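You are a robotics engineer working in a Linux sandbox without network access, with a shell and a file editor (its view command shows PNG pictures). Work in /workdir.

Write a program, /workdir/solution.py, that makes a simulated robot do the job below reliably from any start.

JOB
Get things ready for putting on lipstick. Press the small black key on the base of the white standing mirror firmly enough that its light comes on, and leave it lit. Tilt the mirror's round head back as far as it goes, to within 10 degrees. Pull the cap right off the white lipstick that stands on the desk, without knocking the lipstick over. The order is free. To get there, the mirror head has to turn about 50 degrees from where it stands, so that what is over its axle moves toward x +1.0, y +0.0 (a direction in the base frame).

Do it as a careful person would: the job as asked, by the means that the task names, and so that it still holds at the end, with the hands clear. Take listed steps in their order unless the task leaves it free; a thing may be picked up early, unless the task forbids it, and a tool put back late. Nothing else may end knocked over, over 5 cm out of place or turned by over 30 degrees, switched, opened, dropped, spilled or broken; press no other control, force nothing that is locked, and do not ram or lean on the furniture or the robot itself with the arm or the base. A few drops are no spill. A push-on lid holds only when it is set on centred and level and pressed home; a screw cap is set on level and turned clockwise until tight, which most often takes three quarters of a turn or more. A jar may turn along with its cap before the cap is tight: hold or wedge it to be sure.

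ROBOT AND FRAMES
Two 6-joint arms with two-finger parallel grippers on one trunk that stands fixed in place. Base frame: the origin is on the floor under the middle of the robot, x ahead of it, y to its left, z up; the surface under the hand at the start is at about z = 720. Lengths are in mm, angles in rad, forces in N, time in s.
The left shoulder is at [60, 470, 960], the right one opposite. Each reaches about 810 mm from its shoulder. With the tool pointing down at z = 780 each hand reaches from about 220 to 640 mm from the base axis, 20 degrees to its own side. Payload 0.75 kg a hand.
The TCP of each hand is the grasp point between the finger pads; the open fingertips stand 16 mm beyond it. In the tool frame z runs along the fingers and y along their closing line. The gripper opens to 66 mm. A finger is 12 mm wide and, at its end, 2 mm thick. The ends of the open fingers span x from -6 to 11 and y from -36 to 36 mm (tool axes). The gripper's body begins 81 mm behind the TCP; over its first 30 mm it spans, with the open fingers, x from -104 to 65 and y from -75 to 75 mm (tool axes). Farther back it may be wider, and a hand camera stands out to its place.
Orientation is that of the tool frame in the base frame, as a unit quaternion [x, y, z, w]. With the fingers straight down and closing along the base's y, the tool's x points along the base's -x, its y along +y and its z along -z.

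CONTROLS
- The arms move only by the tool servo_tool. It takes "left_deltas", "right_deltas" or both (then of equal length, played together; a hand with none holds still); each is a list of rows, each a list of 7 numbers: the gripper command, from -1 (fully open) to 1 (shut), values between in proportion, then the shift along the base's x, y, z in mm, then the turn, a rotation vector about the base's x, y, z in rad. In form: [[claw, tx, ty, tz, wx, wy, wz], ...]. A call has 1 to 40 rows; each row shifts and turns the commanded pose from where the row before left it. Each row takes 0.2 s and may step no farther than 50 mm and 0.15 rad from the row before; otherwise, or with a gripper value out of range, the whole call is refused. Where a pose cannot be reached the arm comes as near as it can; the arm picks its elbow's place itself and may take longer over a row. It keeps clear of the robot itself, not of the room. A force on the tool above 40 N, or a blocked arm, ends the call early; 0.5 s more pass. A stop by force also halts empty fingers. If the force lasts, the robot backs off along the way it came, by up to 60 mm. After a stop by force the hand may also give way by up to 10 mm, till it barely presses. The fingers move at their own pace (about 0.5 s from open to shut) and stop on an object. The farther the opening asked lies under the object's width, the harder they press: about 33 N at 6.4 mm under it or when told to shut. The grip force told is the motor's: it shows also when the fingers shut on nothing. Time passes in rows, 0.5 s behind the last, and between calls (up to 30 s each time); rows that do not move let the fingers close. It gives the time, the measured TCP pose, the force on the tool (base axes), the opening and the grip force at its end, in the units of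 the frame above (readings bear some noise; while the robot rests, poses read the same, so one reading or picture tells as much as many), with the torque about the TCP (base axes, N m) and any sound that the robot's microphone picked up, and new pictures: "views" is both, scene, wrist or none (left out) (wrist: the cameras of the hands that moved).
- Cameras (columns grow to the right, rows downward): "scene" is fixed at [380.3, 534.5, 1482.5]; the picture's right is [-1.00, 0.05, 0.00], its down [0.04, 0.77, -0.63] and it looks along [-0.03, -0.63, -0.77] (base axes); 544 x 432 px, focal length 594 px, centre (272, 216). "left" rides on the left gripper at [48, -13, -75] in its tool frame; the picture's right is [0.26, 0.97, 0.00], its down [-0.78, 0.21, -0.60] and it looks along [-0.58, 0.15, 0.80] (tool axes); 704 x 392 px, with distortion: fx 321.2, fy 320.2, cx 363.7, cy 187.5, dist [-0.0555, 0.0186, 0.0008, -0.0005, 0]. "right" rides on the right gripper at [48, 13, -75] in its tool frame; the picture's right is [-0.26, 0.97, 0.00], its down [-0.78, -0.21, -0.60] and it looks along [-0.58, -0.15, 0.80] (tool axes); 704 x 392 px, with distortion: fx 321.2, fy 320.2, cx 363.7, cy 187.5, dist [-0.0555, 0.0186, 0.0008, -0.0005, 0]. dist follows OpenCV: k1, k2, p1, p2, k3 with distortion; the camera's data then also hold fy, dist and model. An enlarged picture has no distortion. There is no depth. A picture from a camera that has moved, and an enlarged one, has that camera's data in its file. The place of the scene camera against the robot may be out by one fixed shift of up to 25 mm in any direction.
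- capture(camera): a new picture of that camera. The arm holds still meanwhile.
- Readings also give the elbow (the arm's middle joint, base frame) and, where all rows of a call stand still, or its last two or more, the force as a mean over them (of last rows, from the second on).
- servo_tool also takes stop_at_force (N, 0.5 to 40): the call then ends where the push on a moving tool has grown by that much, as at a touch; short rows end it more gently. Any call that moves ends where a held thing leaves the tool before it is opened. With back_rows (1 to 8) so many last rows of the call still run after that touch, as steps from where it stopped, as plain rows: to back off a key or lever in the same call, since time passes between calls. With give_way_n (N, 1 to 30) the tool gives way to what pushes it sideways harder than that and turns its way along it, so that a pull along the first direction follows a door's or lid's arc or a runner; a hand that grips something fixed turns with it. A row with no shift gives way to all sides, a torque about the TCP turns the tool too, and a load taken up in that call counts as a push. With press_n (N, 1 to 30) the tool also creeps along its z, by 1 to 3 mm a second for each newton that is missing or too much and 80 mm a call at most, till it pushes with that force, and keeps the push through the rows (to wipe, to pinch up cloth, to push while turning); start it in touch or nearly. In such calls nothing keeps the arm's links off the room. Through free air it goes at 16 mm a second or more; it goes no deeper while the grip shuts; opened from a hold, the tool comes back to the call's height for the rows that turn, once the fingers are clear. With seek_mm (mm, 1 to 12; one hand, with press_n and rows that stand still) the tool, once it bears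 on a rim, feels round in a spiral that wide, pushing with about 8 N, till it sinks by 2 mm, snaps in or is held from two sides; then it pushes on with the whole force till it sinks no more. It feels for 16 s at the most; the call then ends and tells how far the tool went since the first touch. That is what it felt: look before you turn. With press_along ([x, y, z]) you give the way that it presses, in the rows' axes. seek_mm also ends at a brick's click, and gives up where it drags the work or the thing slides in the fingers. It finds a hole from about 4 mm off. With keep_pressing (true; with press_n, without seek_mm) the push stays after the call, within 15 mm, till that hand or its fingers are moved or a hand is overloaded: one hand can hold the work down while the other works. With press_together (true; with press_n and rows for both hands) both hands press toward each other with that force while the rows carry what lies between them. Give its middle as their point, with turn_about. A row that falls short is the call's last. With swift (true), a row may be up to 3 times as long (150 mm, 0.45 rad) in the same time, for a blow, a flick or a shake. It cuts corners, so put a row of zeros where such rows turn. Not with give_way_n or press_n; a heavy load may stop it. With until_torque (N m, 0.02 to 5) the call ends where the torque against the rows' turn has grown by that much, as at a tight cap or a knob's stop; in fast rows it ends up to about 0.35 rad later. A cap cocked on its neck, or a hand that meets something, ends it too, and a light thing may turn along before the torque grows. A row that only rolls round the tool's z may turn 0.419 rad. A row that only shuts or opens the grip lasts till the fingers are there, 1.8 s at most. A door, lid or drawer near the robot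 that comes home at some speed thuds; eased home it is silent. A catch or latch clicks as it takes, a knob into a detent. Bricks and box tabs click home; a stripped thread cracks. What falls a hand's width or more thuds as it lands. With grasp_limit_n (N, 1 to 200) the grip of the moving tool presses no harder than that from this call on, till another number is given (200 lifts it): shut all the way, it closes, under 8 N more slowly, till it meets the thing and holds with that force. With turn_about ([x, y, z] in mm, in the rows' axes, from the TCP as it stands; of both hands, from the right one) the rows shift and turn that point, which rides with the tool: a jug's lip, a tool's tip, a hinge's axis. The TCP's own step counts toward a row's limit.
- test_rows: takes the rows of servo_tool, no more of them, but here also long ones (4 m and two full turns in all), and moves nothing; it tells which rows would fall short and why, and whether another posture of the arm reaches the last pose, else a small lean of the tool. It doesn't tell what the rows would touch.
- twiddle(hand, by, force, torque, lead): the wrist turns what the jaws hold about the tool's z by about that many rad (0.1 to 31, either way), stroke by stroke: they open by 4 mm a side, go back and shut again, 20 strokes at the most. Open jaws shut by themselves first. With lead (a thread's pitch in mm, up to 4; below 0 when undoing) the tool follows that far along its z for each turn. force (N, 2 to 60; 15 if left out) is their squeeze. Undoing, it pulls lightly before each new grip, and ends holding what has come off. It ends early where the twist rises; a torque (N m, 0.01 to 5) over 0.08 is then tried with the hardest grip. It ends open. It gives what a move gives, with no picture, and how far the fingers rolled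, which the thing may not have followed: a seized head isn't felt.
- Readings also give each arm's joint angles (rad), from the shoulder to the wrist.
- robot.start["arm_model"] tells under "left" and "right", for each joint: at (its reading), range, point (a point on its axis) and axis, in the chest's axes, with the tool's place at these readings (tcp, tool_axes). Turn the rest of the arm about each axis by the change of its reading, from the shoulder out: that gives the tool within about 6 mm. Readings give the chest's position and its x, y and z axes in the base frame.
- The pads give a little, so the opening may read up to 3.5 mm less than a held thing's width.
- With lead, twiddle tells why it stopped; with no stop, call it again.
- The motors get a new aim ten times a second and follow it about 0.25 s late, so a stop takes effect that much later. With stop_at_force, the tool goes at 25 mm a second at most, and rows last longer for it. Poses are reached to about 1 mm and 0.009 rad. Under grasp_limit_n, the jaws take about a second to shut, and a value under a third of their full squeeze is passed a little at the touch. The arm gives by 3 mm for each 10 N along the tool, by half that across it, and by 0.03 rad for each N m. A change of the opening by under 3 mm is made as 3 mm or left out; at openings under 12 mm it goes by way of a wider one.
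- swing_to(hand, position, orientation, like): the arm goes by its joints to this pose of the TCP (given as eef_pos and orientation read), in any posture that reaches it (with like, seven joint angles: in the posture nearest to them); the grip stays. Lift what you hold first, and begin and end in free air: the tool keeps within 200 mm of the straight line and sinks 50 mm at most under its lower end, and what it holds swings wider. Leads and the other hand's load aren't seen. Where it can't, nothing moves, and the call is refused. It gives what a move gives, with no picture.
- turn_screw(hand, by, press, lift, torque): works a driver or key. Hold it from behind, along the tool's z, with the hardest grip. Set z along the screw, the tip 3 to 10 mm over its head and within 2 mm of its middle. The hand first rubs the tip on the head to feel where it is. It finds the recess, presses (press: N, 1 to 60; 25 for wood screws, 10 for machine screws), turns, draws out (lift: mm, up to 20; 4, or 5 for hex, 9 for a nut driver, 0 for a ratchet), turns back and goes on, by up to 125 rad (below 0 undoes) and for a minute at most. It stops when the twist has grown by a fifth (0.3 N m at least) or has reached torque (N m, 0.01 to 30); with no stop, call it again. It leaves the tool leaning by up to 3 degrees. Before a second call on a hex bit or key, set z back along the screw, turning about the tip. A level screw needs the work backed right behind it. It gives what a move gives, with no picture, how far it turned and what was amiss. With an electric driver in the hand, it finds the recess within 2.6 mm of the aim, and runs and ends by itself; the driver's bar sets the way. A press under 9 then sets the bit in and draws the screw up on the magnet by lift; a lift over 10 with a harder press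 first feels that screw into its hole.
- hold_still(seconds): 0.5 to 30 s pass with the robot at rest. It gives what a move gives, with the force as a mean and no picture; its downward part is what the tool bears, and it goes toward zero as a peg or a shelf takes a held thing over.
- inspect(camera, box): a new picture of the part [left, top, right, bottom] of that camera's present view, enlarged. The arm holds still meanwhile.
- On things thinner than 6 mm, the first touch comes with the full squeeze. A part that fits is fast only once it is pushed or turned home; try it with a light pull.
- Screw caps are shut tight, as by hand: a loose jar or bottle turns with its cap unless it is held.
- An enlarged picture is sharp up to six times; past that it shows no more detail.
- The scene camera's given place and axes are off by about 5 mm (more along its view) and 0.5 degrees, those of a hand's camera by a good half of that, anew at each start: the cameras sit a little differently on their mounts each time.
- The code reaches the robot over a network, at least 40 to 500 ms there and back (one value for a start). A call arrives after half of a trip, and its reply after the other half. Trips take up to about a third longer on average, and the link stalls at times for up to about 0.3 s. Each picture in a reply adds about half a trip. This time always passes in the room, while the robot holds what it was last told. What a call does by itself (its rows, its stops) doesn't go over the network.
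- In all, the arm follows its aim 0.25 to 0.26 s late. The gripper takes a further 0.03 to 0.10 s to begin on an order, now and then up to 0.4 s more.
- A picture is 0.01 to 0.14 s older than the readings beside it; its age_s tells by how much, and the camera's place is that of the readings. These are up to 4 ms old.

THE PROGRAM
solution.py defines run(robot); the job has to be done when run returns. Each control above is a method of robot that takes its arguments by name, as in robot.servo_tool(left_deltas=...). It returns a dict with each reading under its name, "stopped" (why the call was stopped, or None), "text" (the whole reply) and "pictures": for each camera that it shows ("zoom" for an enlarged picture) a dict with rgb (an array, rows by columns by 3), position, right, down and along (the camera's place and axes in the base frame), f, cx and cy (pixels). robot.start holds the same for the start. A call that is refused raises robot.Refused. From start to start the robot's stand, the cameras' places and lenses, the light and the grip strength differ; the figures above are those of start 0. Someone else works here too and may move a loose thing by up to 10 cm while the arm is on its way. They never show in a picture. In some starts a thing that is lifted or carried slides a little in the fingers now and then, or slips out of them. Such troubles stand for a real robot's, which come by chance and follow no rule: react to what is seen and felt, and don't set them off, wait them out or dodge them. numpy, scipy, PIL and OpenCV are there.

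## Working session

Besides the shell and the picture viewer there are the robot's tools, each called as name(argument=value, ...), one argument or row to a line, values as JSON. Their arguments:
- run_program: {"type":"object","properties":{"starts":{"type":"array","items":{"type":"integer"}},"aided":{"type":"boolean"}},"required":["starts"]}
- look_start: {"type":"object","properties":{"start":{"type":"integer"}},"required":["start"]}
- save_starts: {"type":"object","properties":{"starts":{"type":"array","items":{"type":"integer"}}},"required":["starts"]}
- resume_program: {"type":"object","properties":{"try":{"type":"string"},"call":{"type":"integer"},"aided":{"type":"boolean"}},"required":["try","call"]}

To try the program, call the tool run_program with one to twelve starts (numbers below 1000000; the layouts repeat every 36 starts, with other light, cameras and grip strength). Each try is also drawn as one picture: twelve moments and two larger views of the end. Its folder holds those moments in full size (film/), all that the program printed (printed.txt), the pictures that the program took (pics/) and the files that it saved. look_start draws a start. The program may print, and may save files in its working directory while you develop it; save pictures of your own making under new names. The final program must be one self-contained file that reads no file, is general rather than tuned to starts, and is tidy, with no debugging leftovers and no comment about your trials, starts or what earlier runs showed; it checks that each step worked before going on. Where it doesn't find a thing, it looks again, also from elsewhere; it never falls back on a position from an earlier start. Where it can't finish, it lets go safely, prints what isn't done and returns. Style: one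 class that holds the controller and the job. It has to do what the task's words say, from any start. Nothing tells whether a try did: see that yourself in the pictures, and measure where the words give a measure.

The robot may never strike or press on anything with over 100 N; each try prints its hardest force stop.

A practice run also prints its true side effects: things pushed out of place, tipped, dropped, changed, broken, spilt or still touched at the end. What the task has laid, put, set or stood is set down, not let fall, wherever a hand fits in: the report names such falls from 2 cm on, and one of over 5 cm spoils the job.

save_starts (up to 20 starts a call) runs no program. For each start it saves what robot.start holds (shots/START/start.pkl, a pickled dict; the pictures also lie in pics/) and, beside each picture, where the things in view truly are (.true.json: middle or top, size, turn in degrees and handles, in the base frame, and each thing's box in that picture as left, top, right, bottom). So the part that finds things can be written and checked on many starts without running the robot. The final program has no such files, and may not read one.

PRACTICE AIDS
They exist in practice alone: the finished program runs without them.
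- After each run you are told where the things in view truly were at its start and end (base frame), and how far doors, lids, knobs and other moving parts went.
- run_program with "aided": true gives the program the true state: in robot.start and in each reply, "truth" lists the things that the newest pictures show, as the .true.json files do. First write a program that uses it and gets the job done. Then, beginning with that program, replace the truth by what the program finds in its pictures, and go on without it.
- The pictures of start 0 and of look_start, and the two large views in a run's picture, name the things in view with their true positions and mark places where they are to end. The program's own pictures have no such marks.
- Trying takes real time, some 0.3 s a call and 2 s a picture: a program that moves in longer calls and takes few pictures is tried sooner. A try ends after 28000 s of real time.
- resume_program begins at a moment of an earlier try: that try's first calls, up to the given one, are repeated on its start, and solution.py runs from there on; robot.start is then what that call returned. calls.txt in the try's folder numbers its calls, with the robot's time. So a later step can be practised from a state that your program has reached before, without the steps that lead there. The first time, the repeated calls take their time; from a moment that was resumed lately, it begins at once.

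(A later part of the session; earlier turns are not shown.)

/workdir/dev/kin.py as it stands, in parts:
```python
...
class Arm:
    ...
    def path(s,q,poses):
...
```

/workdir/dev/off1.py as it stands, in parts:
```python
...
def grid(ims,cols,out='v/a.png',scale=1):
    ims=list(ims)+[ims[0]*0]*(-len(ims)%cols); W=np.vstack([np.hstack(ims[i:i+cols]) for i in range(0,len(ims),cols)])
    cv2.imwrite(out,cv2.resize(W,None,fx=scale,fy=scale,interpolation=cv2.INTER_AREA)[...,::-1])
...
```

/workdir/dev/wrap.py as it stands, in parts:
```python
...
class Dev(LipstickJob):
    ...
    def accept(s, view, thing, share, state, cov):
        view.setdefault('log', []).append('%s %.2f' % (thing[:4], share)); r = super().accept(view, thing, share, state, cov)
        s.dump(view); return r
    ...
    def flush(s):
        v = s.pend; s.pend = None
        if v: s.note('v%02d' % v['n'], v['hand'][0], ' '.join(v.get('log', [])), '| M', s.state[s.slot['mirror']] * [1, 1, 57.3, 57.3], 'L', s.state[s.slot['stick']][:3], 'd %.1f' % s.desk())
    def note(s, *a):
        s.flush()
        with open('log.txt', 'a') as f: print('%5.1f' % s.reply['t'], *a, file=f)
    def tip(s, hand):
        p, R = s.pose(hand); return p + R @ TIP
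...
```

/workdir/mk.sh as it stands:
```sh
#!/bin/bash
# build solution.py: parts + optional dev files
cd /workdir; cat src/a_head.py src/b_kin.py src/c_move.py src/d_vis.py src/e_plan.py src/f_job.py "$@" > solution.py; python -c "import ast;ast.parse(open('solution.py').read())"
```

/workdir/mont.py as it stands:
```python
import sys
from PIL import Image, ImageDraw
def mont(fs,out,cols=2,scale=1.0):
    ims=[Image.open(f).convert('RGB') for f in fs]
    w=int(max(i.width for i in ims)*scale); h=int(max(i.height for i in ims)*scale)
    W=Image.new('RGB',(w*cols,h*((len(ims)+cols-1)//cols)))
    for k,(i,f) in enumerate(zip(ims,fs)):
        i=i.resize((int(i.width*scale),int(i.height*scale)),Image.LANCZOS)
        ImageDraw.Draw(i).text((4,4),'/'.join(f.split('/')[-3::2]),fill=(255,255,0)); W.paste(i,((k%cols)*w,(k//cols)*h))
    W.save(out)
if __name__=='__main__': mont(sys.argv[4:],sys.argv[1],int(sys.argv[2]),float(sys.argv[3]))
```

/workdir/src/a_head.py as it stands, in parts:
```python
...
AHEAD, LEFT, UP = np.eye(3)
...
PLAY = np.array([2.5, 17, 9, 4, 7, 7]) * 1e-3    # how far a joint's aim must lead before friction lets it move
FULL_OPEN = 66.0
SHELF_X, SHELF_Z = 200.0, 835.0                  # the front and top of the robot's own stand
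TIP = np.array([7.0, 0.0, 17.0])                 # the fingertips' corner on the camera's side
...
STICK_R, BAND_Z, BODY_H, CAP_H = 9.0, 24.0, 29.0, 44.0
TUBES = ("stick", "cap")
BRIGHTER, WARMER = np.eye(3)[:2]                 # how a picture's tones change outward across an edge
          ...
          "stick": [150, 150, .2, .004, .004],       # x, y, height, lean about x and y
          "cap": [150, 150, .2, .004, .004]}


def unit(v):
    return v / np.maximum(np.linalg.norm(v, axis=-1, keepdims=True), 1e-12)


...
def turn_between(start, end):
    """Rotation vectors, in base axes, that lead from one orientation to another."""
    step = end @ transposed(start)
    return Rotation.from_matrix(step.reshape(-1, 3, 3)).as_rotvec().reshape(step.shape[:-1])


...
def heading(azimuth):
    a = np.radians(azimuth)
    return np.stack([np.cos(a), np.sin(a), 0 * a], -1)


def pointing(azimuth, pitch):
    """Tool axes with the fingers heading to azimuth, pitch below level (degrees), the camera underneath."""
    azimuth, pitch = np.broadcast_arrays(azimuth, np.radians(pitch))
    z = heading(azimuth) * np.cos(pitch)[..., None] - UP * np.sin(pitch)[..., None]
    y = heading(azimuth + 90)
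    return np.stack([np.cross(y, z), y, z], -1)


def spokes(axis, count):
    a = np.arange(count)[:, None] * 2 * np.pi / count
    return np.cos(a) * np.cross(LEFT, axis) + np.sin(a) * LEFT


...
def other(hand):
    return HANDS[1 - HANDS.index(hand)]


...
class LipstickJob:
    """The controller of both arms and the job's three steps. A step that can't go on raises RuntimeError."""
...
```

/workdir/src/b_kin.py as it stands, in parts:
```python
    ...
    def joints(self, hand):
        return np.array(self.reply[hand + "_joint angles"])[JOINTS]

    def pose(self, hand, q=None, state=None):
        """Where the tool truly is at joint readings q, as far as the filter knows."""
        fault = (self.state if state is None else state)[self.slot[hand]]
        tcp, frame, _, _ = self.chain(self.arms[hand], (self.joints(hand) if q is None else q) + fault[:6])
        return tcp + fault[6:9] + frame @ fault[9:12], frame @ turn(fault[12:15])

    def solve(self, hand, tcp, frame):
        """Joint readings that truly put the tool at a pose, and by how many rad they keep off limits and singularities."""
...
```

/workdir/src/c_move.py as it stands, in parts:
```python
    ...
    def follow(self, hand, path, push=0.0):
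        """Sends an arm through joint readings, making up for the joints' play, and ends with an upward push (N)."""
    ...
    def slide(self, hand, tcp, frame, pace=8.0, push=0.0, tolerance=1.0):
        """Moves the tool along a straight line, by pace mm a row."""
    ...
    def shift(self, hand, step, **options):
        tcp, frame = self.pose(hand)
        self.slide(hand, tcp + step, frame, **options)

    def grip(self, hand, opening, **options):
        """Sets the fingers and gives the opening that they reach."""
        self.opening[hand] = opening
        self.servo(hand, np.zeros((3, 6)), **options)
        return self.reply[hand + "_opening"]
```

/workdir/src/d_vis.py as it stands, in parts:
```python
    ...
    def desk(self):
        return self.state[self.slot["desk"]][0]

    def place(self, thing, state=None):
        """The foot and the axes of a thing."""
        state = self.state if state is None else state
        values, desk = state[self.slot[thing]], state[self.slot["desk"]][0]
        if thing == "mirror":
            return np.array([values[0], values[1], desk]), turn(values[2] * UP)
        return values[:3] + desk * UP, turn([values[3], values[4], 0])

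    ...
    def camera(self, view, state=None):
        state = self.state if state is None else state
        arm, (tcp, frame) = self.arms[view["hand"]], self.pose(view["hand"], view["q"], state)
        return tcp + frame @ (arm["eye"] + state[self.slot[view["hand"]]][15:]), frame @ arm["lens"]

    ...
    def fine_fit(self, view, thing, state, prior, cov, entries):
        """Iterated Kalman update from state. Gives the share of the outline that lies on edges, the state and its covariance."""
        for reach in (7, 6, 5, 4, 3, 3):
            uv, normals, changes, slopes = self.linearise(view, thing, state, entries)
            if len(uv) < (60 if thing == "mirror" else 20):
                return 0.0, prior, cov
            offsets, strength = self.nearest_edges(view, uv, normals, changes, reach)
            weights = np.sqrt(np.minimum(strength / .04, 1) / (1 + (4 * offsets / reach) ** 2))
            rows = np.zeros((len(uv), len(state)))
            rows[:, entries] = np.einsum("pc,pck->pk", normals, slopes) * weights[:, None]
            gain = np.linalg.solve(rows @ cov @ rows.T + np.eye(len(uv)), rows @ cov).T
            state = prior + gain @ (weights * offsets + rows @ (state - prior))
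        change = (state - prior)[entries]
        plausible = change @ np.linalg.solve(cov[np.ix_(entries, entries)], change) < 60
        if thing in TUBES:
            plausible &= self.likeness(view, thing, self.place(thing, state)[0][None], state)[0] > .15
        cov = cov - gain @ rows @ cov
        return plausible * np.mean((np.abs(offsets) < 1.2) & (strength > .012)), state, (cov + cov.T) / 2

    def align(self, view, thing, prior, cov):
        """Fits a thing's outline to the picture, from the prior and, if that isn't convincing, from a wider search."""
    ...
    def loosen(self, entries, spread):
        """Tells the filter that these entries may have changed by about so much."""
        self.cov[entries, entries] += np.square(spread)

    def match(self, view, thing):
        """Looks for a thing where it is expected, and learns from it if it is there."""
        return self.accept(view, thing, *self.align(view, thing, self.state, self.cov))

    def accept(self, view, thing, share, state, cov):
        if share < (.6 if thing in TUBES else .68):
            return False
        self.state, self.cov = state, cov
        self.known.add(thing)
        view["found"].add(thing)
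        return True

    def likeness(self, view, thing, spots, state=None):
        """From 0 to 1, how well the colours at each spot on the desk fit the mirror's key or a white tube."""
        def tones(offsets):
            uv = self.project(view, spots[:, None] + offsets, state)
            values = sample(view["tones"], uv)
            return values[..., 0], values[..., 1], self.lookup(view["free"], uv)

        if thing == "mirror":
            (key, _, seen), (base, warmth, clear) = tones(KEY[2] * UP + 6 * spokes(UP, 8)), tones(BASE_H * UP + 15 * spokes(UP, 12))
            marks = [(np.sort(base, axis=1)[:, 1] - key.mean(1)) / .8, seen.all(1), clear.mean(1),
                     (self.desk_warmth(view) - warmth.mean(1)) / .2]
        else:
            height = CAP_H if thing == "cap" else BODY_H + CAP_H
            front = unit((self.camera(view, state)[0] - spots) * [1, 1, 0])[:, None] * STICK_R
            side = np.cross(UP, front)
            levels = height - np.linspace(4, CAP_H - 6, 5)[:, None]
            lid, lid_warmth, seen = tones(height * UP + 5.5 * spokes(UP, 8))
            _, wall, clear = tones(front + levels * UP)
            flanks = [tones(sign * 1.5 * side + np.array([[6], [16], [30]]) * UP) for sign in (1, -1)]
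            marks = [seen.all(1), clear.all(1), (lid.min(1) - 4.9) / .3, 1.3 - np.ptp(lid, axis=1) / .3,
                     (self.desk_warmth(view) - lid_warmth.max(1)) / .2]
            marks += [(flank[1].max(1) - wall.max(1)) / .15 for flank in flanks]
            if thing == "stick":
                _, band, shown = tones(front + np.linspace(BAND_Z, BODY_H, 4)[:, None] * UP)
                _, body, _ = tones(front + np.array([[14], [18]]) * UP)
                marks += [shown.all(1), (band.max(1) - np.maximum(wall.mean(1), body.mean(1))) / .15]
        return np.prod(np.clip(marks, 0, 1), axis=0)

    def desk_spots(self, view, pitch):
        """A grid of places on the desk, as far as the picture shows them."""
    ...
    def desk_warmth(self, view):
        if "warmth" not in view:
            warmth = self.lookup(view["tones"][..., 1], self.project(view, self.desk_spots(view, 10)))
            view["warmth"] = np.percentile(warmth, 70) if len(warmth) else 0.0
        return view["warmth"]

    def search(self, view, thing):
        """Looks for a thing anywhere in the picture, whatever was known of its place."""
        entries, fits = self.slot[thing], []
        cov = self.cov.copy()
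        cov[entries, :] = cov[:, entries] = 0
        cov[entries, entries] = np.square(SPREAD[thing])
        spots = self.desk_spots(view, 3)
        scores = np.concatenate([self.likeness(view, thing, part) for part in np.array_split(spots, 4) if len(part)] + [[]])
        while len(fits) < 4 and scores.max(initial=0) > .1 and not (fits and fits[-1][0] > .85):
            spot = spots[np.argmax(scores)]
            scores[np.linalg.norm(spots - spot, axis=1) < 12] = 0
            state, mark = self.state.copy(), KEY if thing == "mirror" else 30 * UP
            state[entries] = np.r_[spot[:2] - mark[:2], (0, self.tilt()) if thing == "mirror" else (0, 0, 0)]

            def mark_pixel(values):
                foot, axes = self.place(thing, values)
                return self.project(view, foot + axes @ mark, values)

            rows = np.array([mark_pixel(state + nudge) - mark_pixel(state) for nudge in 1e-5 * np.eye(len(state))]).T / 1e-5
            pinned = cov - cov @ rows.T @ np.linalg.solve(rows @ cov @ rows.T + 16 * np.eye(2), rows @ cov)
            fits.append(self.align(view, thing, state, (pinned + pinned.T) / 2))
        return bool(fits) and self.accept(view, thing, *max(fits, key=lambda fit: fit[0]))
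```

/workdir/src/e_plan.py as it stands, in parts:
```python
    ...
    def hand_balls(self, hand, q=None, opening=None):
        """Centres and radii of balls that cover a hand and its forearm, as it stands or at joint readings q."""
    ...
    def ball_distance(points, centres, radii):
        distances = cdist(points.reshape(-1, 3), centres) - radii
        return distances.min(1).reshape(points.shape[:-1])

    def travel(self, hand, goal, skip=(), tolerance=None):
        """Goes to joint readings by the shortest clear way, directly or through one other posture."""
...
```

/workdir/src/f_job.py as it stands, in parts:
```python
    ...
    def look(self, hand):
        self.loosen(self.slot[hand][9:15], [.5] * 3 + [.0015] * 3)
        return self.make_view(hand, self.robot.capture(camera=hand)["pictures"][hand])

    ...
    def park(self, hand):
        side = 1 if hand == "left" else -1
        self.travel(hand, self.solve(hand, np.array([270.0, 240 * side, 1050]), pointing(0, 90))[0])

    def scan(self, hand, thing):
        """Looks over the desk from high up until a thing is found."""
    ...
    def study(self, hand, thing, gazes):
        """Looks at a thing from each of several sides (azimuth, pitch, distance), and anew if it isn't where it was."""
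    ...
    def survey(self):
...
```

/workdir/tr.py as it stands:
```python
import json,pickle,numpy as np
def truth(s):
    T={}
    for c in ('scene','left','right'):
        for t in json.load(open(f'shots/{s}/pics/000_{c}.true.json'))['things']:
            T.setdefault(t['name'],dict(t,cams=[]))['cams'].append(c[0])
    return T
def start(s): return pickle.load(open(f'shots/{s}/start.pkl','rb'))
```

run_program(
  starts=[1],
  aided=true,
)

```text
start 1: the program ran to its end; ended at 69 s after 54 calls; force stops 0; side effects: none; picture: runs/008_start1/film.png
truly, at the start (base frame, mm): mirror light key middle [388.0, 180.0, 738.0], slid to -0.0 (shut 0.0, open 2.0); mirror head middle [431.0, 180.0, 930.0], turned to 10.0 degrees (shut -10.0, open 60.0); white-cased pink lipstick middle [420.0, -60.0, 735.0], turned 0.0 degrees; white-cased pink lipstick cap middle [420.0, -60.0, 771.0], turned 0.0 degrees; lid middle [500.0, 430.0, 847.0], turned 80.0 degrees; micellar water bottle middle [500.0, 430.0, 786.0], turned 80.0 degrees; lipstick stand middle [525.0, 20.0, 739.0], turned 0.0 degrees; foundation pump middle [625.0, 28.0, 826.0], slid to -0.0 (shut 0.0, open 5.0); lighted mirror middle [430.0, 180.0, 831.0], turned -90.0 degrees; foundation brush middle [600.0, 411.0, 804.0], turned -9.0 degrees; white basket middle [550.0, -160.0, 748.0], turned 3.0 degrees; blending brush middle [582.0, 459.0, 804.0], turned -130.0 degrees; foundation bottle middle [625.0, 30.0, 767.0], turned 0.0 degrees; eyeshadow brush middle [633.0, 450.0, 804.0], turned 110.0 degrees; powder brush middle [560.0, 320.0, 736.0], turned 4.0 degrees; tumbler middle [605.0, 440.0, 766.0], turned 0.0 degrees
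truly, at the end (base frame, mm): mirror light key middle [381.0, 183.0, 738.0], slid to -0.0 (shut 0.0, open 2.0); mirror head middle [424.0, 181.0, 930.0], turned to 10.0 degrees (shut -10.0, open 60.0); white-cased pink lipstick middle [420.0, -60.0, 735.0], turned 0.0 degrees; lighted mirror middle [423.0, 181.0, 831.0], turned -92.0 degrees; lid middle [500.0, 430.0, 847.0], turned 80.0 degrees; micellar water bottle middle [500.0, 430.0, 786.0], turned 80.0 degrees; white-cased pink lipstick cap middle [420.0, -60.0, 771.0], turned 0.0 degrees; lipstick stand middle [525.0, 20.0, 739.0], turned 0.0 degrees; powder brush middle [560.0, 320.0, 736.0], turned 4.0 degrees; foundation brush middle [600.0, 411.0, 804.0], turned -9.0 degrees; foundation pump middle [625.0, 28.0, 826.0], slid to -0.0 (shut 0.0, open 5.0); blending brush middle [582.0, 459.0, 804.0], turned -130.0 degrees; foundation bottle middle [625.0, 30.0, 767.0], turned 0.0 degrees; tumbler middle [605.0, 440.0, 766.0], turned 0.0 degrees; eyeshadow brush middle [633.0, 450.0, 804.0], turned 110.0 degrees; white basket middle [550.0, -160.0, 748.0], turned 3.0 degrees
truly, parts that move: mirror light key slides from 0 (shut) to 2 (open) mm: -0 at the start, -0 to 1.1 on the way, -0 at the end; mirror head turns from -10 (shut) to 60 (open) degrees: 10 at the start, 10 to 10 on the way, 10 at the end; foundation pump slides from 0 (shut) to 5 (open) mm: -0 at the start, -0 to -0 on the way, -0 at the end
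57]
left_elbow: [182.1, 290.2, 1175.0]
right_eef_pos: [279.7, 70.3, 987.0]
right_orientation: [-0.377, 0.89, 0.104, 0.233]
right_ft_force: [-5.8, -17.7, -3.7]
right_wrist_torque: [-0.25, 0.24, -0.16]
right_opening: 66.0
right_gripper_force: 0.0
right_joint angles: [1.255, 0.494, 0.0, 1.196, -0.251, 0.993, 0.543]
right_elbow: [120.0, -284.9, 1196.1]
left joints allow a turn about the tool's z of: [5.585, -0.349]
chest position: [0.1, -0.3, 960.0]
chest axes: [[1.0, 0.0, 0.0001], [0.0, 1.0, 0.0002], [-0.0001, -0.0002, 1.0]]  8.2 v01 l mirr 0.92 | M [436.5 195.8   1.6  10.1] L [0. 0. 0.] d 720.2
 11.7 v02 l mirr 0.89 | M [438.1 191.2   1.1  10. ] L [0. 0. 0.] d 718.1
 15.5 v03 l mirr 0.93 | M [438.7 191.6   1.1  10. ] L [0. 0. 0.] d 721.4
 17.9 v04 l mirr 0.95 | M [438.2 192.4   1.1  10. ] L [0. 0. 0.] d 719.3
 20.3 v05 l mirr 0.91 | M [438.3 192.6   1.1   9.9] L [0. 0. 0.] d 718.8
 20.3 key [396.3 191.8 736.8] 0 46 21.695496068487287 0.4672667571918476 [  9.7   6.   21.3 -16.2   6.2  25.5]
 24.1 v06 r mirr 0.96 | M [438.3 192.5   1.2   9.9] L [0. 0. 0.] d 718.9
 27.0 v07 l mirr 0.71 | M [437.7 192.6   1.2   9.9] L [0. 0. 0.] d 718.5
 35.8 settle l 1.1 -> 1.2 in 5 tip [396.2 191.3 745.5] push 0.0 F [-1.2, -0.1, -9.3]
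 35.8 v08 l  | M [437.7 192.6   1.2   9.9] L [0. 0. 0.] d 718.5
 38.5 settle l 2.4 -> 0.8 in 1 tip [396.4 191.7 738. ] push 0.0 F [-6.0, 8.7, 10.0]
 39.6 REPLY None ['heard: click, click']
 43.6 settle l 1.6 -> 1.4 in 4 tip [396.8 190.9 736.1] push -3 F [5.7, -5.5, 13.2]
 43.6 v09 r mirr 0.67 | M [437.7 192.6   1.2   9.9] L [0. 0. 0.] d 718.5
 46.3 settle l 1.6 -> 1.0 in 1 tip [395.8 191.6 736.5] push -6 F [8.6, -1.3, 16.0]
 46.3 v10 r mirr 0.63 | M [437.7 192.6   1.2   9.9] L [0. 0. 0.] d 718.5
 48.2 settle l 1.5 -> 1.5 in 0 tip [395.1 191.6 736.6] push -10 F [10.7, -3.1, 21.6]
 48.2 v11 r mirr 0.70 | M [437.7 192.6   1.2   9.9] L [0. 0. 0.] d 718.5
 50.3 settle l 1.2 -> 1.2 in 0 tip [394.9 191.5 736.1] push -15 F [10.0, -7.5, 28.4]
 50.3 v12 r mirr 0.68 | M [437.7 192.6   1.2   9.9] L [0. 0. 0.] d 718.5
 57.6 v13 r mirr 0.70 | M [437.7 192.6   1.2   9.9] L [0. 0. 0.] d 718.5
 57.6 v14 l mirr 0.55 | M [437.7 192.6   1.2   9.9] L [0. 0. 0.] d 718.5
 61.1 v15 l mirr 0.66 mirr 0.34 | M [437.7 192.6   1.2   9.9] L [0. 0. 0.] d 718.5
 64.5 v16 l mirr 0.72 | M [438.2 192.2   1.1   9.9] L [0. 0. 0.] d 718.8
 66.7 v17 l mirr 0.70 | M [438.5 191.6   0.7   9.9] L [0. 0. 0.] d 719.5
 68.7 v18 l mirr 0.82 | M [438.5 191.3   0.6   9.9] L [0. 0. 0.] d 719.7
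```

```bash
cd /workdir; ls runs/008_start1 | head -60 | tr '\n' ' '; R=runs/008_start1; python mont.py v/a.png 2 1 $R/o06.jpg $R/o07.jpg $R/o08.jpg $R/o09.jpg $R/o13.jpg $R/o17.jpg
```

```text
calls.txt film film.png log.txt o01.jpg o02.jpg o03.jpg o04.jpg o05.jpg o06.jpg o07.jpg o08.jpg o09.jpg o10.jpg o11.jpg o12.jpg o13.jpg o14.jpg o15.jpg o16.jpg o17.jpg o18.jpg pics printed.txt solution.py v01.pkl v02.pkl v03.pkl v04.pkl v05.pkl v06.pkl v07.pkl v08.pkl v09.pkl v10.pkl v11.pkl v12.pkl v13.pkl v14.pkl v15.pkl v16.pkl v17.pkl v18.pkl 
```

View /workdir/v/a.png

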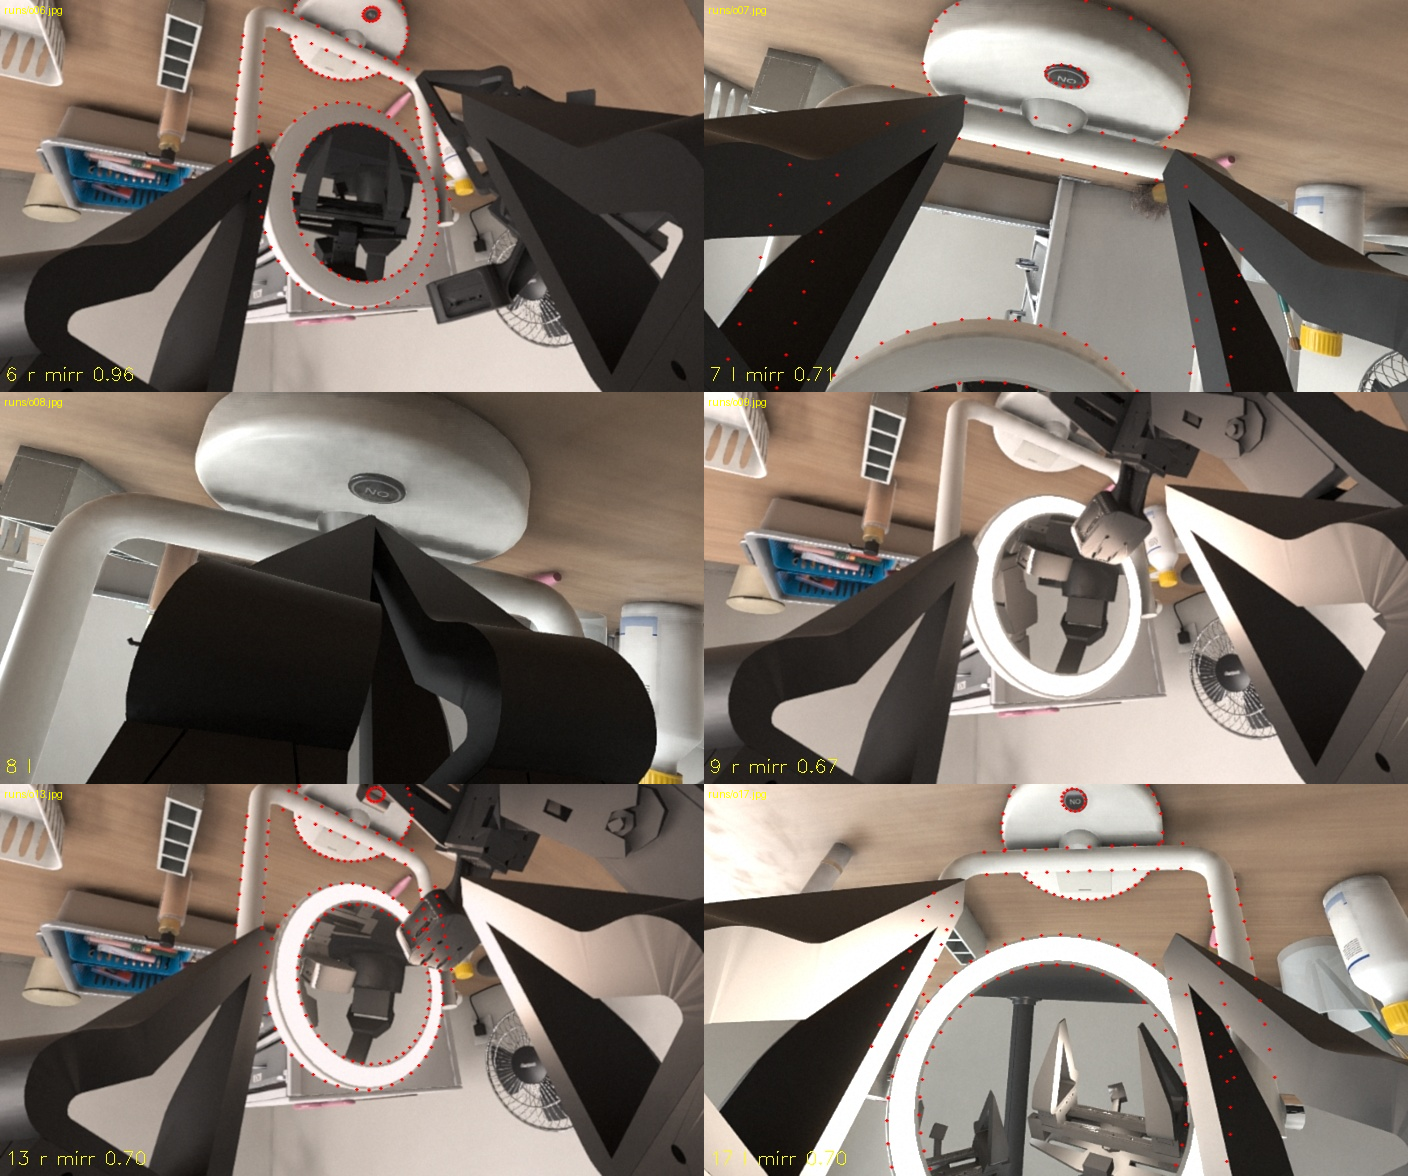

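```bash
cd /workdir; python - <<'E'
s=open('src/d_vis.py').read()
old=s[s.index("    def match(self"):s.index("    def accept(self")]
s=s.replace(old,'''    def match(self, view, thing):
        """Looks for a thing where it is expected, or nudged a little from there, and learns from it if it is found."""
        fit = self.align(view, thing, self.state, self.cov)
        if fit[0] < .8 and thing in NUDGE:
            cov, entries = self.cov.copy(), self.slot[thing]
            cov[entries, entries] += np.square(NUDGE[thing])
            fit = max(fit, self.align(view, thing, self.state, cov), key=lambda result: result[0] + .1 * (result is fit))
        return self.accept(view, thing, *fit)

''')
old=s[s.index("            lid, lid_warmth, seen"):s.index("        return np.prod(")]
s=s.replace(old,'''            _, wall, clear = tones(front + levels * UP)
            flanks = [tones(sign * 1.5 * side + np.array([[6], [16], [30]]) * UP)[1] for sign in (1, -1)]
            marks = [clear.mean(1)] + [(flank.max(1) - wall.max(1)) / .15 for flank in flanks]
            if eye[2] > self.desk() + height + 25:
                lid, warmth, seen = tones(height * UP + 5.5 * spokes(UP, 8))
                marks += [seen.mean(1), (lid.min(1) - 4.9) / .3, 1.3 - np.ptp(lid, axis=1) / .3,
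                          (self.desk_warmth(view) - warmth.max(1)) / .2]
            if thing == "stick":
                _, band, shown = tones(front + np.linspace(BAND_Z, BODY_H, 4)[:, None] * UP)
                _, body, _ = tones(front + np.array([[14], [18]]) * UP)
                marks += [shown.all(1), (band.max(1) - np.maximum(wall.mean(1), body.mean(1))) / .15]
''')
s=s.replace('''            height = CAP_H if thing == "cap" else BODY_H + CAP_H
            front = unit((self.camera(view, state)[0] - spots) * [1, 1, 0])[:, None] * STICK_R''','''            height, eye = CAP_H if thing == "cap" else BODY_H + CAP_H, self.camera(view, state)[0]
            front = unit((eye - spots) * [1, 1, 0])[:, None] * STICK_R''')
# colour check only when searching
s=s.replace('''        if thing in TUBES:
            plausible &= self.likeness(view, thing, self.place(thing, state)[0][None], state)[0] > .15
''','')
s=s.replace('''            fits.append(self.align(view, thing, state, (pinned + pinned.T) / 2))
''','''            share, state, after = self.align(view, thing, state, (pinned + pinned.T) / 2)
            if thing in TUBES:
                share *= self.likeness(view, thing, self.place(thing, state)[0][None], state)[0] > .3
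            fits.append((share, state, after))
''')
open('src/d_vis.py','w').write(s)
s=open('src/a_head.py').read()
s=s.replace('''          "cap": [150, 150, .2, .004, .004]}
''','''          "cap": [150, 150, .2, .004, .004]}
NUDGE = {"mirror": [8, 8, .05, .05], "stick": [3, 3, 0, 0, 0], "cap": [3, 3, 0, 0, 0]}
''')
open('src/a_head.py','w').write(s)
E
cat >> src/f_job.py <<'E'
    def grasps(self, hand, height, past, pitches, lift):
        """The better ways to take the lipstick with the fingertips' corner at a height and past its axis.

        Gives their costs, azimuths, pitches, and joint readings in front of the lipstick, at it and lifted."""
        azimuth, pitch = (grid.ravel() for grid in np.meshgrid(np.arange(-100, 101, 5), pitches))
        frames, ahead = pointing(azimuth, pitch), heading(azimuth)
        tcps = self.place("stick")[0] + height * UP + past * ahead - frames @ TIP
        q, room = self.solve(hand, np.stack([tcps - 30 * ahead + 15 * UP, tcps, tcps + lift * UP], 1), frames[:, None])
        room, gap = room.min(1), self.gap(hand, q, FULL_OPEN, skip=("stick", "desk", other(hand))).min(1)
        costs = np.maximum(20 - gap, 0) + 100 * np.maximum(.15 - room, 0) + np.abs(pitch - pitches[0]) / 5
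        costs += np.maximum(np.abs(azimuth) - 50, 0) / 4
        order = [i for i in np.argsort(costs) if room[i] > .02 and gap[i] > 5][:40]
        return costs[order], azimuth[order], pitch[order], q[order]

    def plan_grasps(self):
        """Azimuth and pitch for the right hand on the body and the left hand on the cap, or None."""
        holds = zip(*self.grasps("right", *HOLD, (35, 39), 0))
        costs, azimuths, pitches, q = self.grasps("left", *PULL, (45, 40, 50, 35, 55, 30), 40)
        centres, radii = self.hand_balls("left", q, FULL_OPEN)
        best = np.inf, None
        for cost, azimuth, pitch, held in holds if len(q) else ():
            gaps = (self.ball_distance(centres, *self.hand_balls("right", held[1], 2 * STICK_R)) - radii).min((1, 2))
            totals = cost + costs + np.maximum(20 - gaps, 0) + np.where(gaps > 5, 0, np.inf)
            i = np.argmin(totals)
            if totals[i] < best[0]:
                best = totals[i], ((azimuth, pitch), (azimuths[i], pitches[i]))
        return best[1]

    def grasp_pose(self, where, way, back=0.0, up=0.0):
        """The tool's pose for a grasp (height, how far past the axis) from a direction (azimuth, pitch)."""
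        (foot, axes), frame = self.place("stick"), pointing(*way)
        return foot + where[0] * axes[:, 2] + (where[1] - back) * heading(way[0]) + up * UP - frame @ TIP, frame

E
python - <<'E'
s=open('/workdir/src/a_head.py').read()
s=s.replace('''TUBES = (''','''HOLD, PULL = (5.0, 2.5), (50.0, 3.0)             # grasps: height of the fingertips' corner, and how far past the axis
TUBES = (''')
open('/workdir/src/a_head.py','w').write(s)
E
cat > dev/x2.py <<'E'
def run(robot):
    j = Dev(robot)
    try:
        j.survey()
        j.study('left', 'mirror', [(-40, 80, 330), (30, 75, 300), (0, 65, 230), (-25, 55, 190)])
        j.park('left')
        j.scan('right', 'stick')
        j.study('right', 'stick', [(20, 75, 300), (70, 70, 230), (40, 60, 170)])
        j.park('right')
        j.study('left', 'stick', [(-30, 65, 260), (-50, 55, 180)])
        hold, pull = j.plan_grasps(); j.note('plan', hold, pull)
        j.park('left')
        j.travel('right', j.solve('right', *j.grasp_pose(HOLD, hold, 40, 50))[0])
        j.match(j.look('right'), 'stick')
        j.slide('right', *j.grasp_pose(HOLD, hold, 30, 12), tolerance=3)
        j.match(j.look('right'), 'stick')
        j.slide('right', *j.grasp_pose(HOLD, hold), pace=5)
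        j.match(j.look('right'), 'stick')
        j.note('grip', j.grip('right', 26), j.grip('right', 0), j.reply['right_gripper_force'], j.tip('right'))
        j.look('right')
        j.shift('right', -1 * UP, push=-8, pace=3, tolerance=2)
        j.loosen(j.slot['stick'], [2, 2, .5, .03, .03])
        j.travel('left', j.solve('left', *j.grasp_pose(PULL, pull, 40, 35))[0])
        j.match(j.look('left'), 'stick')
        j.slide('left', *j.grasp_pose(PULL, pull, 25, 8), tolerance=3)
        j.match(j.look('left'), 'stick')
        j.slide('left', *j.grasp_pose(PULL, pull), pace=5)
        j.match(j.look('left'), 'stick')
        j.note('grip', j.grip('left', 26), j.grip('left', 0), j.reply['left_gripper_force'], j.tip('left'))
        j.look('left')
        tcp, frame = j.pose('left'); hq = j.joints('right'); r0 = j.tip('right'); rise = 0
        for F in range(2, 32, 2):
            if F + 4 > -j.push['right']: j.follow('right', [j.joints('right')] * 2, -F - 8)
            q = j.solve('left', tcp + (rise + 1) * UP, frame)[0]
            ok = j.follow('left', [q] * 2, F)
            d = j.pose('left')[0] - tcp; rise = d[2]
            j.note('pull', F, d, np.degrees(turn_between(frame, j.pose('left')[1])), j.reply['left_ft_force'], j.reply['left_opening'], '| R', j.tip('right') - r0, j.reply['right_ft_force'], j.reply['right_opening'])
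            if rise > 3 or F % 6 == 0: j.look('right')
            if rise > 30 or not ok: break
        j.slide('left', tcp + 50 * UP, frame, tolerance=5)
        j.look('left'); j.look('right')
        j.shift('right', 0 * UP, push=0, pace=3, tolerance=9)
        j.shift('left', -40 * heading(pull[0]) + 20 * UP, tolerance=5)
        j.look('left')
        j.grip('right', 66); j.look('right')
        j.slide('right', *j.grasp_pose(HOLD, hold, 40, 30), tolerance=5); j.look('right')
        j.slide('right', *j.grasp_pose(HOLD, (hold[0], 60), 50, 50), tolerance=5); j.look('right')
    finally:
        j.flush(); print(open('log.txt').read())
E
./mk.sh dev/wrap.py dev/x2.py
```

```text
(no output)
```

run_program(
  starts=[1],
  aided=true,
)

```text
start 1: the program crashed; ended at 50 s after 29 calls; force stops 0; side effects: none; picture: runs/009_start1/film.png
truly, at the start (base frame, mm): mirror light key middle [388.0, 180.0, 738.0], slid to -0.0 (shut 0.0, open 2.0); mirror head middle [431.0, 180.0, 930.0], turned to 10.0 degrees (shut -10.0, open 60.0); white-cased pink lipstick middle [420.0, -60.0, 735.0], turned 0.0 degrees; white-cased pink lipstick cap middle [420.0, -60.0, 771.0], turned 0.0 degrees; lid middle [500.0, 430.0, 847.0], turned 80.0 degrees; micellar water bottle middle [500.0, 430.0, 786.0], turned 80.0 degrees; lipstick stand middle [525.0, 20.0, 739.0], turned 0.0 degrees; foundation pump middle [625.0, 28.0, 826.0], slid to -0.0 (shut 0.0, open 5.0); lighted mirror middle [430.0, 180.0, 831.0], turned -90.0 degrees; foundation brush middle [600.0, 411.0, 804.0], turned -9.0 degrees; white basket middle [550.0, -160.0, 748.0], turned 3.0 degrees; blending brush middle [582.0, 459.0, 804.0], turned -130.0 degrees; foundation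 bottle middle [625.0, 30.0, 767.0], turned 0.0 degrees; eyeshadow brush middle [633.0, 450.0, 804.0], turned 110.0 degrees; powder brush middle [560.0, 320.0, 736.0], turned 4.0 degrees; tumbler middle [605.0, 440.0, 766.0], turned 0.0 degrees
truly, at the end (base frame, mm): mirror head middle [431.0, 180.0, 930.0], turned to 10.0 degrees (shut -10.0, open 60.0); white-cased pink lipstick middle [420.0, -60.0, 735.0], turned 0.0 degrees; white-cased pink lipstick cap middle [420.0, -60.0, 771.0], turned 0.0 degrees; lipstick stand middle [525.0, 20.0, 739.0], turned 0.0 degrees; lighted mirror middle [430.0, 180.0, 831.0], turned -90.0 degrees; white basket middle [550.0, -160.0, 748.0], turned 3.0 degrees; foundation pump middle [625.0, 28.0, 826.0], slid to -0.0 (shut 0.0, open 5.0); foundation bottle middle [625.0, 30.0, 767.0], turned 0.0 degrees; orange liquid lipstick cap middle [770.0, -1.0, 762.0], turned 163.0 degrees; powder brush middle [560.0, 320.0, 736.0], turned 4.0 degrees; orange liquid lipstick middle [776.0, 21.0, 761.0], turned 163.0 degrees; yellow lip oil middle [782.0, -21.0, 755.0], turned -10.0 degrees; white lip serum cap middle [778.0, -11.0, 739.0], turned -2.0 degrees; black-cased brown lip cream middle [773.0, 105.0, 757.0], turned 1.0 degrees; gloss basket middle [787.0, -13.0, 756.0], turned -3.0 degrees; mulberry lip cream middle [782.0, 103.0, 783.0], turned -3.0 degrees
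truly, parts that move: mirror light key slides from 0 (shut) to 2 (open) mm: -0 at the start, -0 to -0 on the way, -0 at the end; mirror head turns from -10 (shut) to 60 (open) degrees: 10 at the start, 10 to 10 on the way, 10 at the end; foundation pump slides from 0 (shut) to 5 (open) mm: -0 at the start, -0 to -0 on the way, -0 at the end
  8.2 v01 l mirr 0.91 | M [436.5 196.    1.6  10.1] L [0. 0. 0.] d 720.1
 11.8 v02 l mirr 0.91 | M [437.7 192.7   1.    9.9] L [0. 0. 0.] d 718.7
 15.6 v03 l mirr 0.95 | M [438.1 193.1   1.    9.9] L [0. 0. 0.] d 719.5
 18.1 v04 l mirr 0.94 | M [436.9 193.5   0.9   9.9] L [0. 0. 0.] d 719.6
 20.5 v05 l mirr 0.94 | M [436.9 193.8   1.    9.9] L [0. 0. 0.] d 718.7
 25.4 v06 r stic 0.00 | M [436.9 193.8   1.    9.9] L [0. 0. 0.] d 718.7
 28.8 v07 r stic 0.97 | M [436.8 193.8   1.    9.9] L [401.3 -60.7   0. ] d 719.2
 31.3 v08 r stic 0.91 mirr 0.00 | M [436.9 193.8   1.    9.9] L [416.  -64.2   0. ] d 719.0
 34.9 v09 r stic 0.90 mirr 0.87 | M [436.9 193.5   1.1   9.9] L [430.7 -48.6   0. ] d 718.8
 38.5 v10 r stic 0.79 mirr 0.00 | M [436.9 193.5   1.1   9.9] L [431.1 -47.9   0. ] d 718.8
 46.7 v11 l stic 0.87 mirr 0.00 | M [437.3 193.1   1.3   9.9] L [433.2 -46.6   0.1] d 718.9
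 49.4 v12 l stic 0.82 mirr 0.00 | M [437.3 193.1   1.2   9.9] L [433.2 -46.6   0.1] d 718.9

Traceback (most recent call last):
  File "solution.py", line 810, in run
    hold, pull = j.plan_grasps(); j.note('plan', hold, pull)
    ^^^^^^^^^^
TypeError: cannot unpack non-iterable NoneType object
```

```bash
cd /workdir; cat > dev/lib.py <<'E'
import sys,glob,time,pickle,os; sys.path.insert(0,'/workdir')
exec(''.join(open(f'/workdir/src/{n}.py').read() for n in('a_head','b_kin','c_move','d_vis','e_plan','f_job')))
from tr import *
np.set_printoptions(precision=1,suppress=True,linewidth=200)
class Fake:
    def __init__(s,st): s.start=st
def setup(M,L=None,s=0):
    j=LipstickJob(Fake(start(s))); j.known={'mirror','stick'}; j.state[j.slot['mirror'][:2]]=M; j.state[j.slot['stick'][:2]]=np.add(M,[-10,-240]) if L is None else L
    return j
E
cat > dev/plan2.py <<'E'
exec(open('/workdir/dev/lib.py').read())
j=setup((430,180))
H=j.grasps('right',*HOLD,(35,39),0); P=j.grasps('left',*PULL,(45,40,50,35,55,30),40)
print(np.c_[H[:3]].T); print(np.c_[P[:3]].T)
for ha in(60,70,80):
  qh=j.solve('right',*j.grasp_pose(HOLD,(ha,35)))[0]; B=j.hand_balls('right',qh,18)
  for op in(66,34):
    for pp in(35,45):
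      out=[]
      for pa in(-30,-40,-50,-60):
        q=j.solve('left',*j.grasp_pose(PULL,(pa,pp)))[0]; c,r=j.hand_balls('left',q,op); g=j.ball_distance(c,*B)-r; out.append('%5.1f(%d)'%(g.min(),g.argmin()))
      print(ha,op,pp,*out)
E
python dev/plan2.py
```

```text
[[  0.8   1.    3.    3.3   3.8   4.2   4.5   5.    5.8   5.9   6.2   6.6   7.    7.5   8.3   8.5   8.8   8.8   9.6   9.8   9.8   9.8   9.8   9.8   9.8   9.8   9.8   9.8   9.8   9.8  10.   10.4
   10.8  11.2  11.2  12.1  12.5  12.7  13.3  14.2]
 [ 35.   35.   30.   60.   65.   40.   65.   70.   70.  -30.   75.   60.   75.   80.   80.   40.   85.  -35.   85.  -25.  -20.  -15.  -10.   -5.    0.    5.   10.   15.   20.   25.   90.   30.
   90.   55.   95.   95.  100.  -35.  100.   55. ]
 [ 39.   35.   39.   39.   35.   39.   39.   35.   39.   39.   35.   35.   39.   35.   39.   35.   35.   39.   39.   39.   39.   39.   39.   39.   39.   39.   39.   39.   39.   39.   35.   35.
   39.   39.   35.   39.   35.   35.   39.   35. ]]
[[  0.    0.    0.    0.    0.    0.    0.    1.    1.    1.    1.    1.    1.    1.    1.    1.    1.    1.    1.    1.    1.    1.    1.5   2.    2.    2.    2.    2.    2.    2.    2.    2.
    2.    2.    2.    2.    2.    2.    2.    3. ]
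 [-25.  -35.  -30.  -20.   -5.  -10.  -15.   -5.  -10.  -35.  -20.  -30.  -25.  -15.  -35.  -40.  -30.  -25.  -20.  -15.  -10.   -5.  -40.  -20.  -35.  -30.  -25.  -20.  -15.  -10.   -5.  -40.
  -35.  -25.  -15.  -10.  -40.  -30.   -5.  -40. ]
 [ 45.   45.   45.   45.   45.   45.   45.   40.   40.   40.   40.   40.   40.   40.   50.   50.   50.   50.   50.   50.   50.   50.   45.   55.   35.   35.   35.   35.   35.   35.   35.   35.
   55.   55.   55.   55.   55.   55.   55.   30. ]]
60 66 35 -11.5(34)  -8.5(30)  -4.5(30)  -4.7(24)
60 66 45  -8.0(34)  -8.3(30)  -5.7(30)  -4.7(24)
60 34 35   1.4(30)   1.4(30)   2.8(26)   3.3(26)
60 34 45   3.1(34)   3.3(30)   3.5(26)   3.7(26)
70 66 35  -8.5(30)  -4.5(30)  -4.7(24)  -4.3(20)
70 66 45  -8.4(30)  -5.7(30)  -4.7(24)  -4.8(20)
70 34 35   1.4(30)   2.8(26)   3.3(26)   3.4(22)
70 34 45   3.3(30)   3.5(26)   3.7(26)   3.4(22)
80 66 35  -4.5(30)  -4.7(24)  -4.3(20)   0.2(20)
80 66 45  -5.7(30)  -4.6(24)  -4.8(20)  -0.9(20)
80 34 35   2.7(26)   3.3(26)   3.5(22)   4.3(22)
80 34 45   3.5(26)   3.7(26)   3.5(22)   4.2(22)
```

```bash
cd /workdir; python - <<'E'
s=open('src/a_head.py').read()
s=s.replace("HOLD, PULL = (5.0, 2.5), (50.0, 3.0)  ","HOLD, PULL = (5.0, 1.0), (57.0, 3.0)  ")
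s=s.replace("FULL_OPEN = 66.0\n","FULL_OPEN, NARROW = 66.0, 32.0\n")
open('src/a_head.py','w').write(s)
s=open('src/f_job.py').read()
s=s.replace("np.arange(-100, 101, 5), pitches","np.arange(-100, 101, 5), pitches").replace("self.gap(hand, q, FULL_OPEN, skip=","self.gap(hand, q, NARROW, skip=").replace('''self.hand_balls("left", q, FULL_OPEN)''','''self.hand_balls("left", q, NARROW)''')
s=s.replace("gap[i] > 5][:40]","gap[i] > 5][:100]").replace("*HOLD, (35, 39), 0","*HOLD, (35,), 0").replace("(45, 40, 50, 35, 55, 30)","(48, 42, 54, 36, 30)")
s=s.replace("np.maximum(20 - gaps, 0) + np.where(gaps > 5, 0, np.inf)","3 * np.maximum(12 - gaps, 0) + np.where(gaps > 4, 0, np.inf)")
open('src/f_job.py','w').write(s)
s=open('dev/x2.py').read()
s=s.replace("""        j.slide('left', *j.grasp_pose(PULL, pull, 25, 8), tolerance=3)
""","""        j.grip('left', NARROW)
        j.slide('left', *j.grasp_pose(PULL, pull, 25, 12), tolerance=3)
""").replace("j.grip('left', 26), ","").replace("; print(open('log.txt').read())","")
open('dev/x2.py','w').write(s)
E
cat > dev/plan2.py <<'E'
exec(open('/workdir/dev/lib.py').read())
for M in((480,180),(430,180),(430,130),(430,80)):
  j=setup(M); t=time.time(); w=j.plan_grasps(); t=time.time()-t
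  if not w: print(M,None); continue
  qh,rh=j.solve('right',*j.grasp_pose(HOLD,w[0])); B=j.hand_balls('right',qh,18)
  q,rp=j.solve('left',*j.grasp_pose(PULL,w[1])); c,r=j.hand_balls('left',q,NARROW); g=j.ball_distance(c,*B)-r
  print(M,np.array(w).ravel(),'gap %.1f'%g.min(),g.argmin(),'room %.2f %.2f'%(rh,rp),'%.1f'%j.gap('left',q,NARROW,skip=('stick','right')),'%.1fs'%t)
E
python dev/plan2.py; ./mk.sh dev/wrap.py dev/x2.py
```

```text
(480, 180) [ 75  35 -35  42] gap 9.5 26 room 0.33 0.19 28.2 0.1s
(430, 180) [ 75  35 -35  42] gap 9.5 26 room 0.40 0.22 28.2 0.1s
(430, 130) [ 75  35 -35  42] gap 9.5 26 room 0.34 0.23 28.2 0.1s
(430, 80) [ 70  35 -40  36] gap 8.9 26 room 0.21 0.09 21.8 0.0s
```

run_program(
  starts=[1],
  aided=true,
)

```text
start 1: the program ran to its end; ended at 126 s after 89 calls; force stops 0; side effects: lipstick peony/cap is still touched; picture: runs/010_start1/film.png
truly, at the start (base frame, mm): mirror light key middle [388.0, 180.0, 738.0], slid to -0.0 (shut 0.0, open 2.0); mirror head middle [431.0, 180.0, 930.0], turned to 10.0 degrees (shut -10.0, open 60.0); white-cased pink lipstick middle [420.0, -60.0, 735.0], turned 0.0 degrees; white-cased pink lipstick cap middle [420.0, -60.0, 771.0], turned 0.0 degrees; lid middle [500.0, 430.0, 847.0], turned 80.0 degrees; micellar water bottle middle [500.0, 430.0, 786.0], turned 80.0 degrees; lipstick stand middle [525.0, 20.0, 739.0], turned 0.0 degrees; foundation pump middle [625.0, 28.0, 826.0], slid to -0.0 (shut 0.0, open 5.0); lighted mirror middle [430.0, 180.0, 831.0], turned -90.0 degrees; foundation brush middle [600.0, 411.0, 804.0], turned -9.0 degrees; white basket middle [550.0, -160.0, 748.0], turned 3.0 degrees; blending brush middle [582.0, 459.0, 804.0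], turned -130.0 degrees; foundation bottle middle [625.0, 30.0, 767.0], turned 0.0 degrees; eyeshadow brush middle [633.0, 450.0, 804.0], turned 110.0 degrees; powder brush middle [560.0, 320.0, 736.0], turned 4.0 degrees; tumbler middle [605.0, 440.0, 766.0], turned 0.0 degrees
truly, at the end (base frame, mm): mirror light key middle [388.0, 180.0, 738.0], slid to -0.0 (shut 0.0, open 2.0); mirror head middle [431.0, 180.0, 930.0], turned to 10.0 degrees (shut -10.0, open 60.0); white-cased pink lipstick middle [421.0, -63.0, 735.0], turned 5.0 degrees; white-cased pink lipstick cap middle [388.0, -38.0, 841.0], turned 2.0 degrees; white-cased pink lipstick sleeve middle [421.0, -63.0, 767.0], turned to -0.0 degrees (shut 0.0, open 540.0); white-cased pink lipstick bullet middle [421.0, -63.0, 764.0], slid to -0.0 (shut -1.0, open 23.0); white basket middle [550.0, -160.0, 748.0], turned 3.0 degrees; lipstick stand middle [525.0, 20.0, 739.0], turned 0.0 degrees; lighted mirror middle [430.0, 180.0, 831.0], turned -90.0 degrees; foundation pump middle [625.0, 28.0, 826.0], slid to -0.0 (shut 0.0, open 5.0); foundation bottle middle [625.0, 30.0, 767.0], turned 0.0 degrees; orange liquid lipstick cap middle [770.0, -1.0, 762.0], turned 163.0 degrees; yellow lip oil middle [782.0, -21.0, 755.0], turned -10.0 degrees; gloss basket middle [787.0, -13.0, 756.0], turned -3.0 degrees; white lip serum cap middle [778.0, -11.0, 739.0], turned -2.0 degrees; orange liquid lipstick middle [776.0, 21.0, 761.0], turned 163.0 degrees
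truly, parts that move: mirror light key slides from 0 (shut) to 2 (open) mm: -0 at the start, -0 to -0 on the way, -0 at the end; mirror head turns from -10 (shut) to 60 (open) degrees: 10 at the start, 10 to 10 on the way, 10 at the end; foundation pump slides from 0 (shut) to 5 (open) mm: -0 at the start, -0 to -0 on the way, -0 at the end; white-cased pink lipstick sleeve turns from 0 (shut) to 540 (open) degrees: 0 at the start, 0 to 0 on the way, -0 at the end; white-cased pink lipstick bullet slides from -1 (shut) to 23 (open) mm: 0 at the start, 0 to 0 on the way, -0 at the end
```

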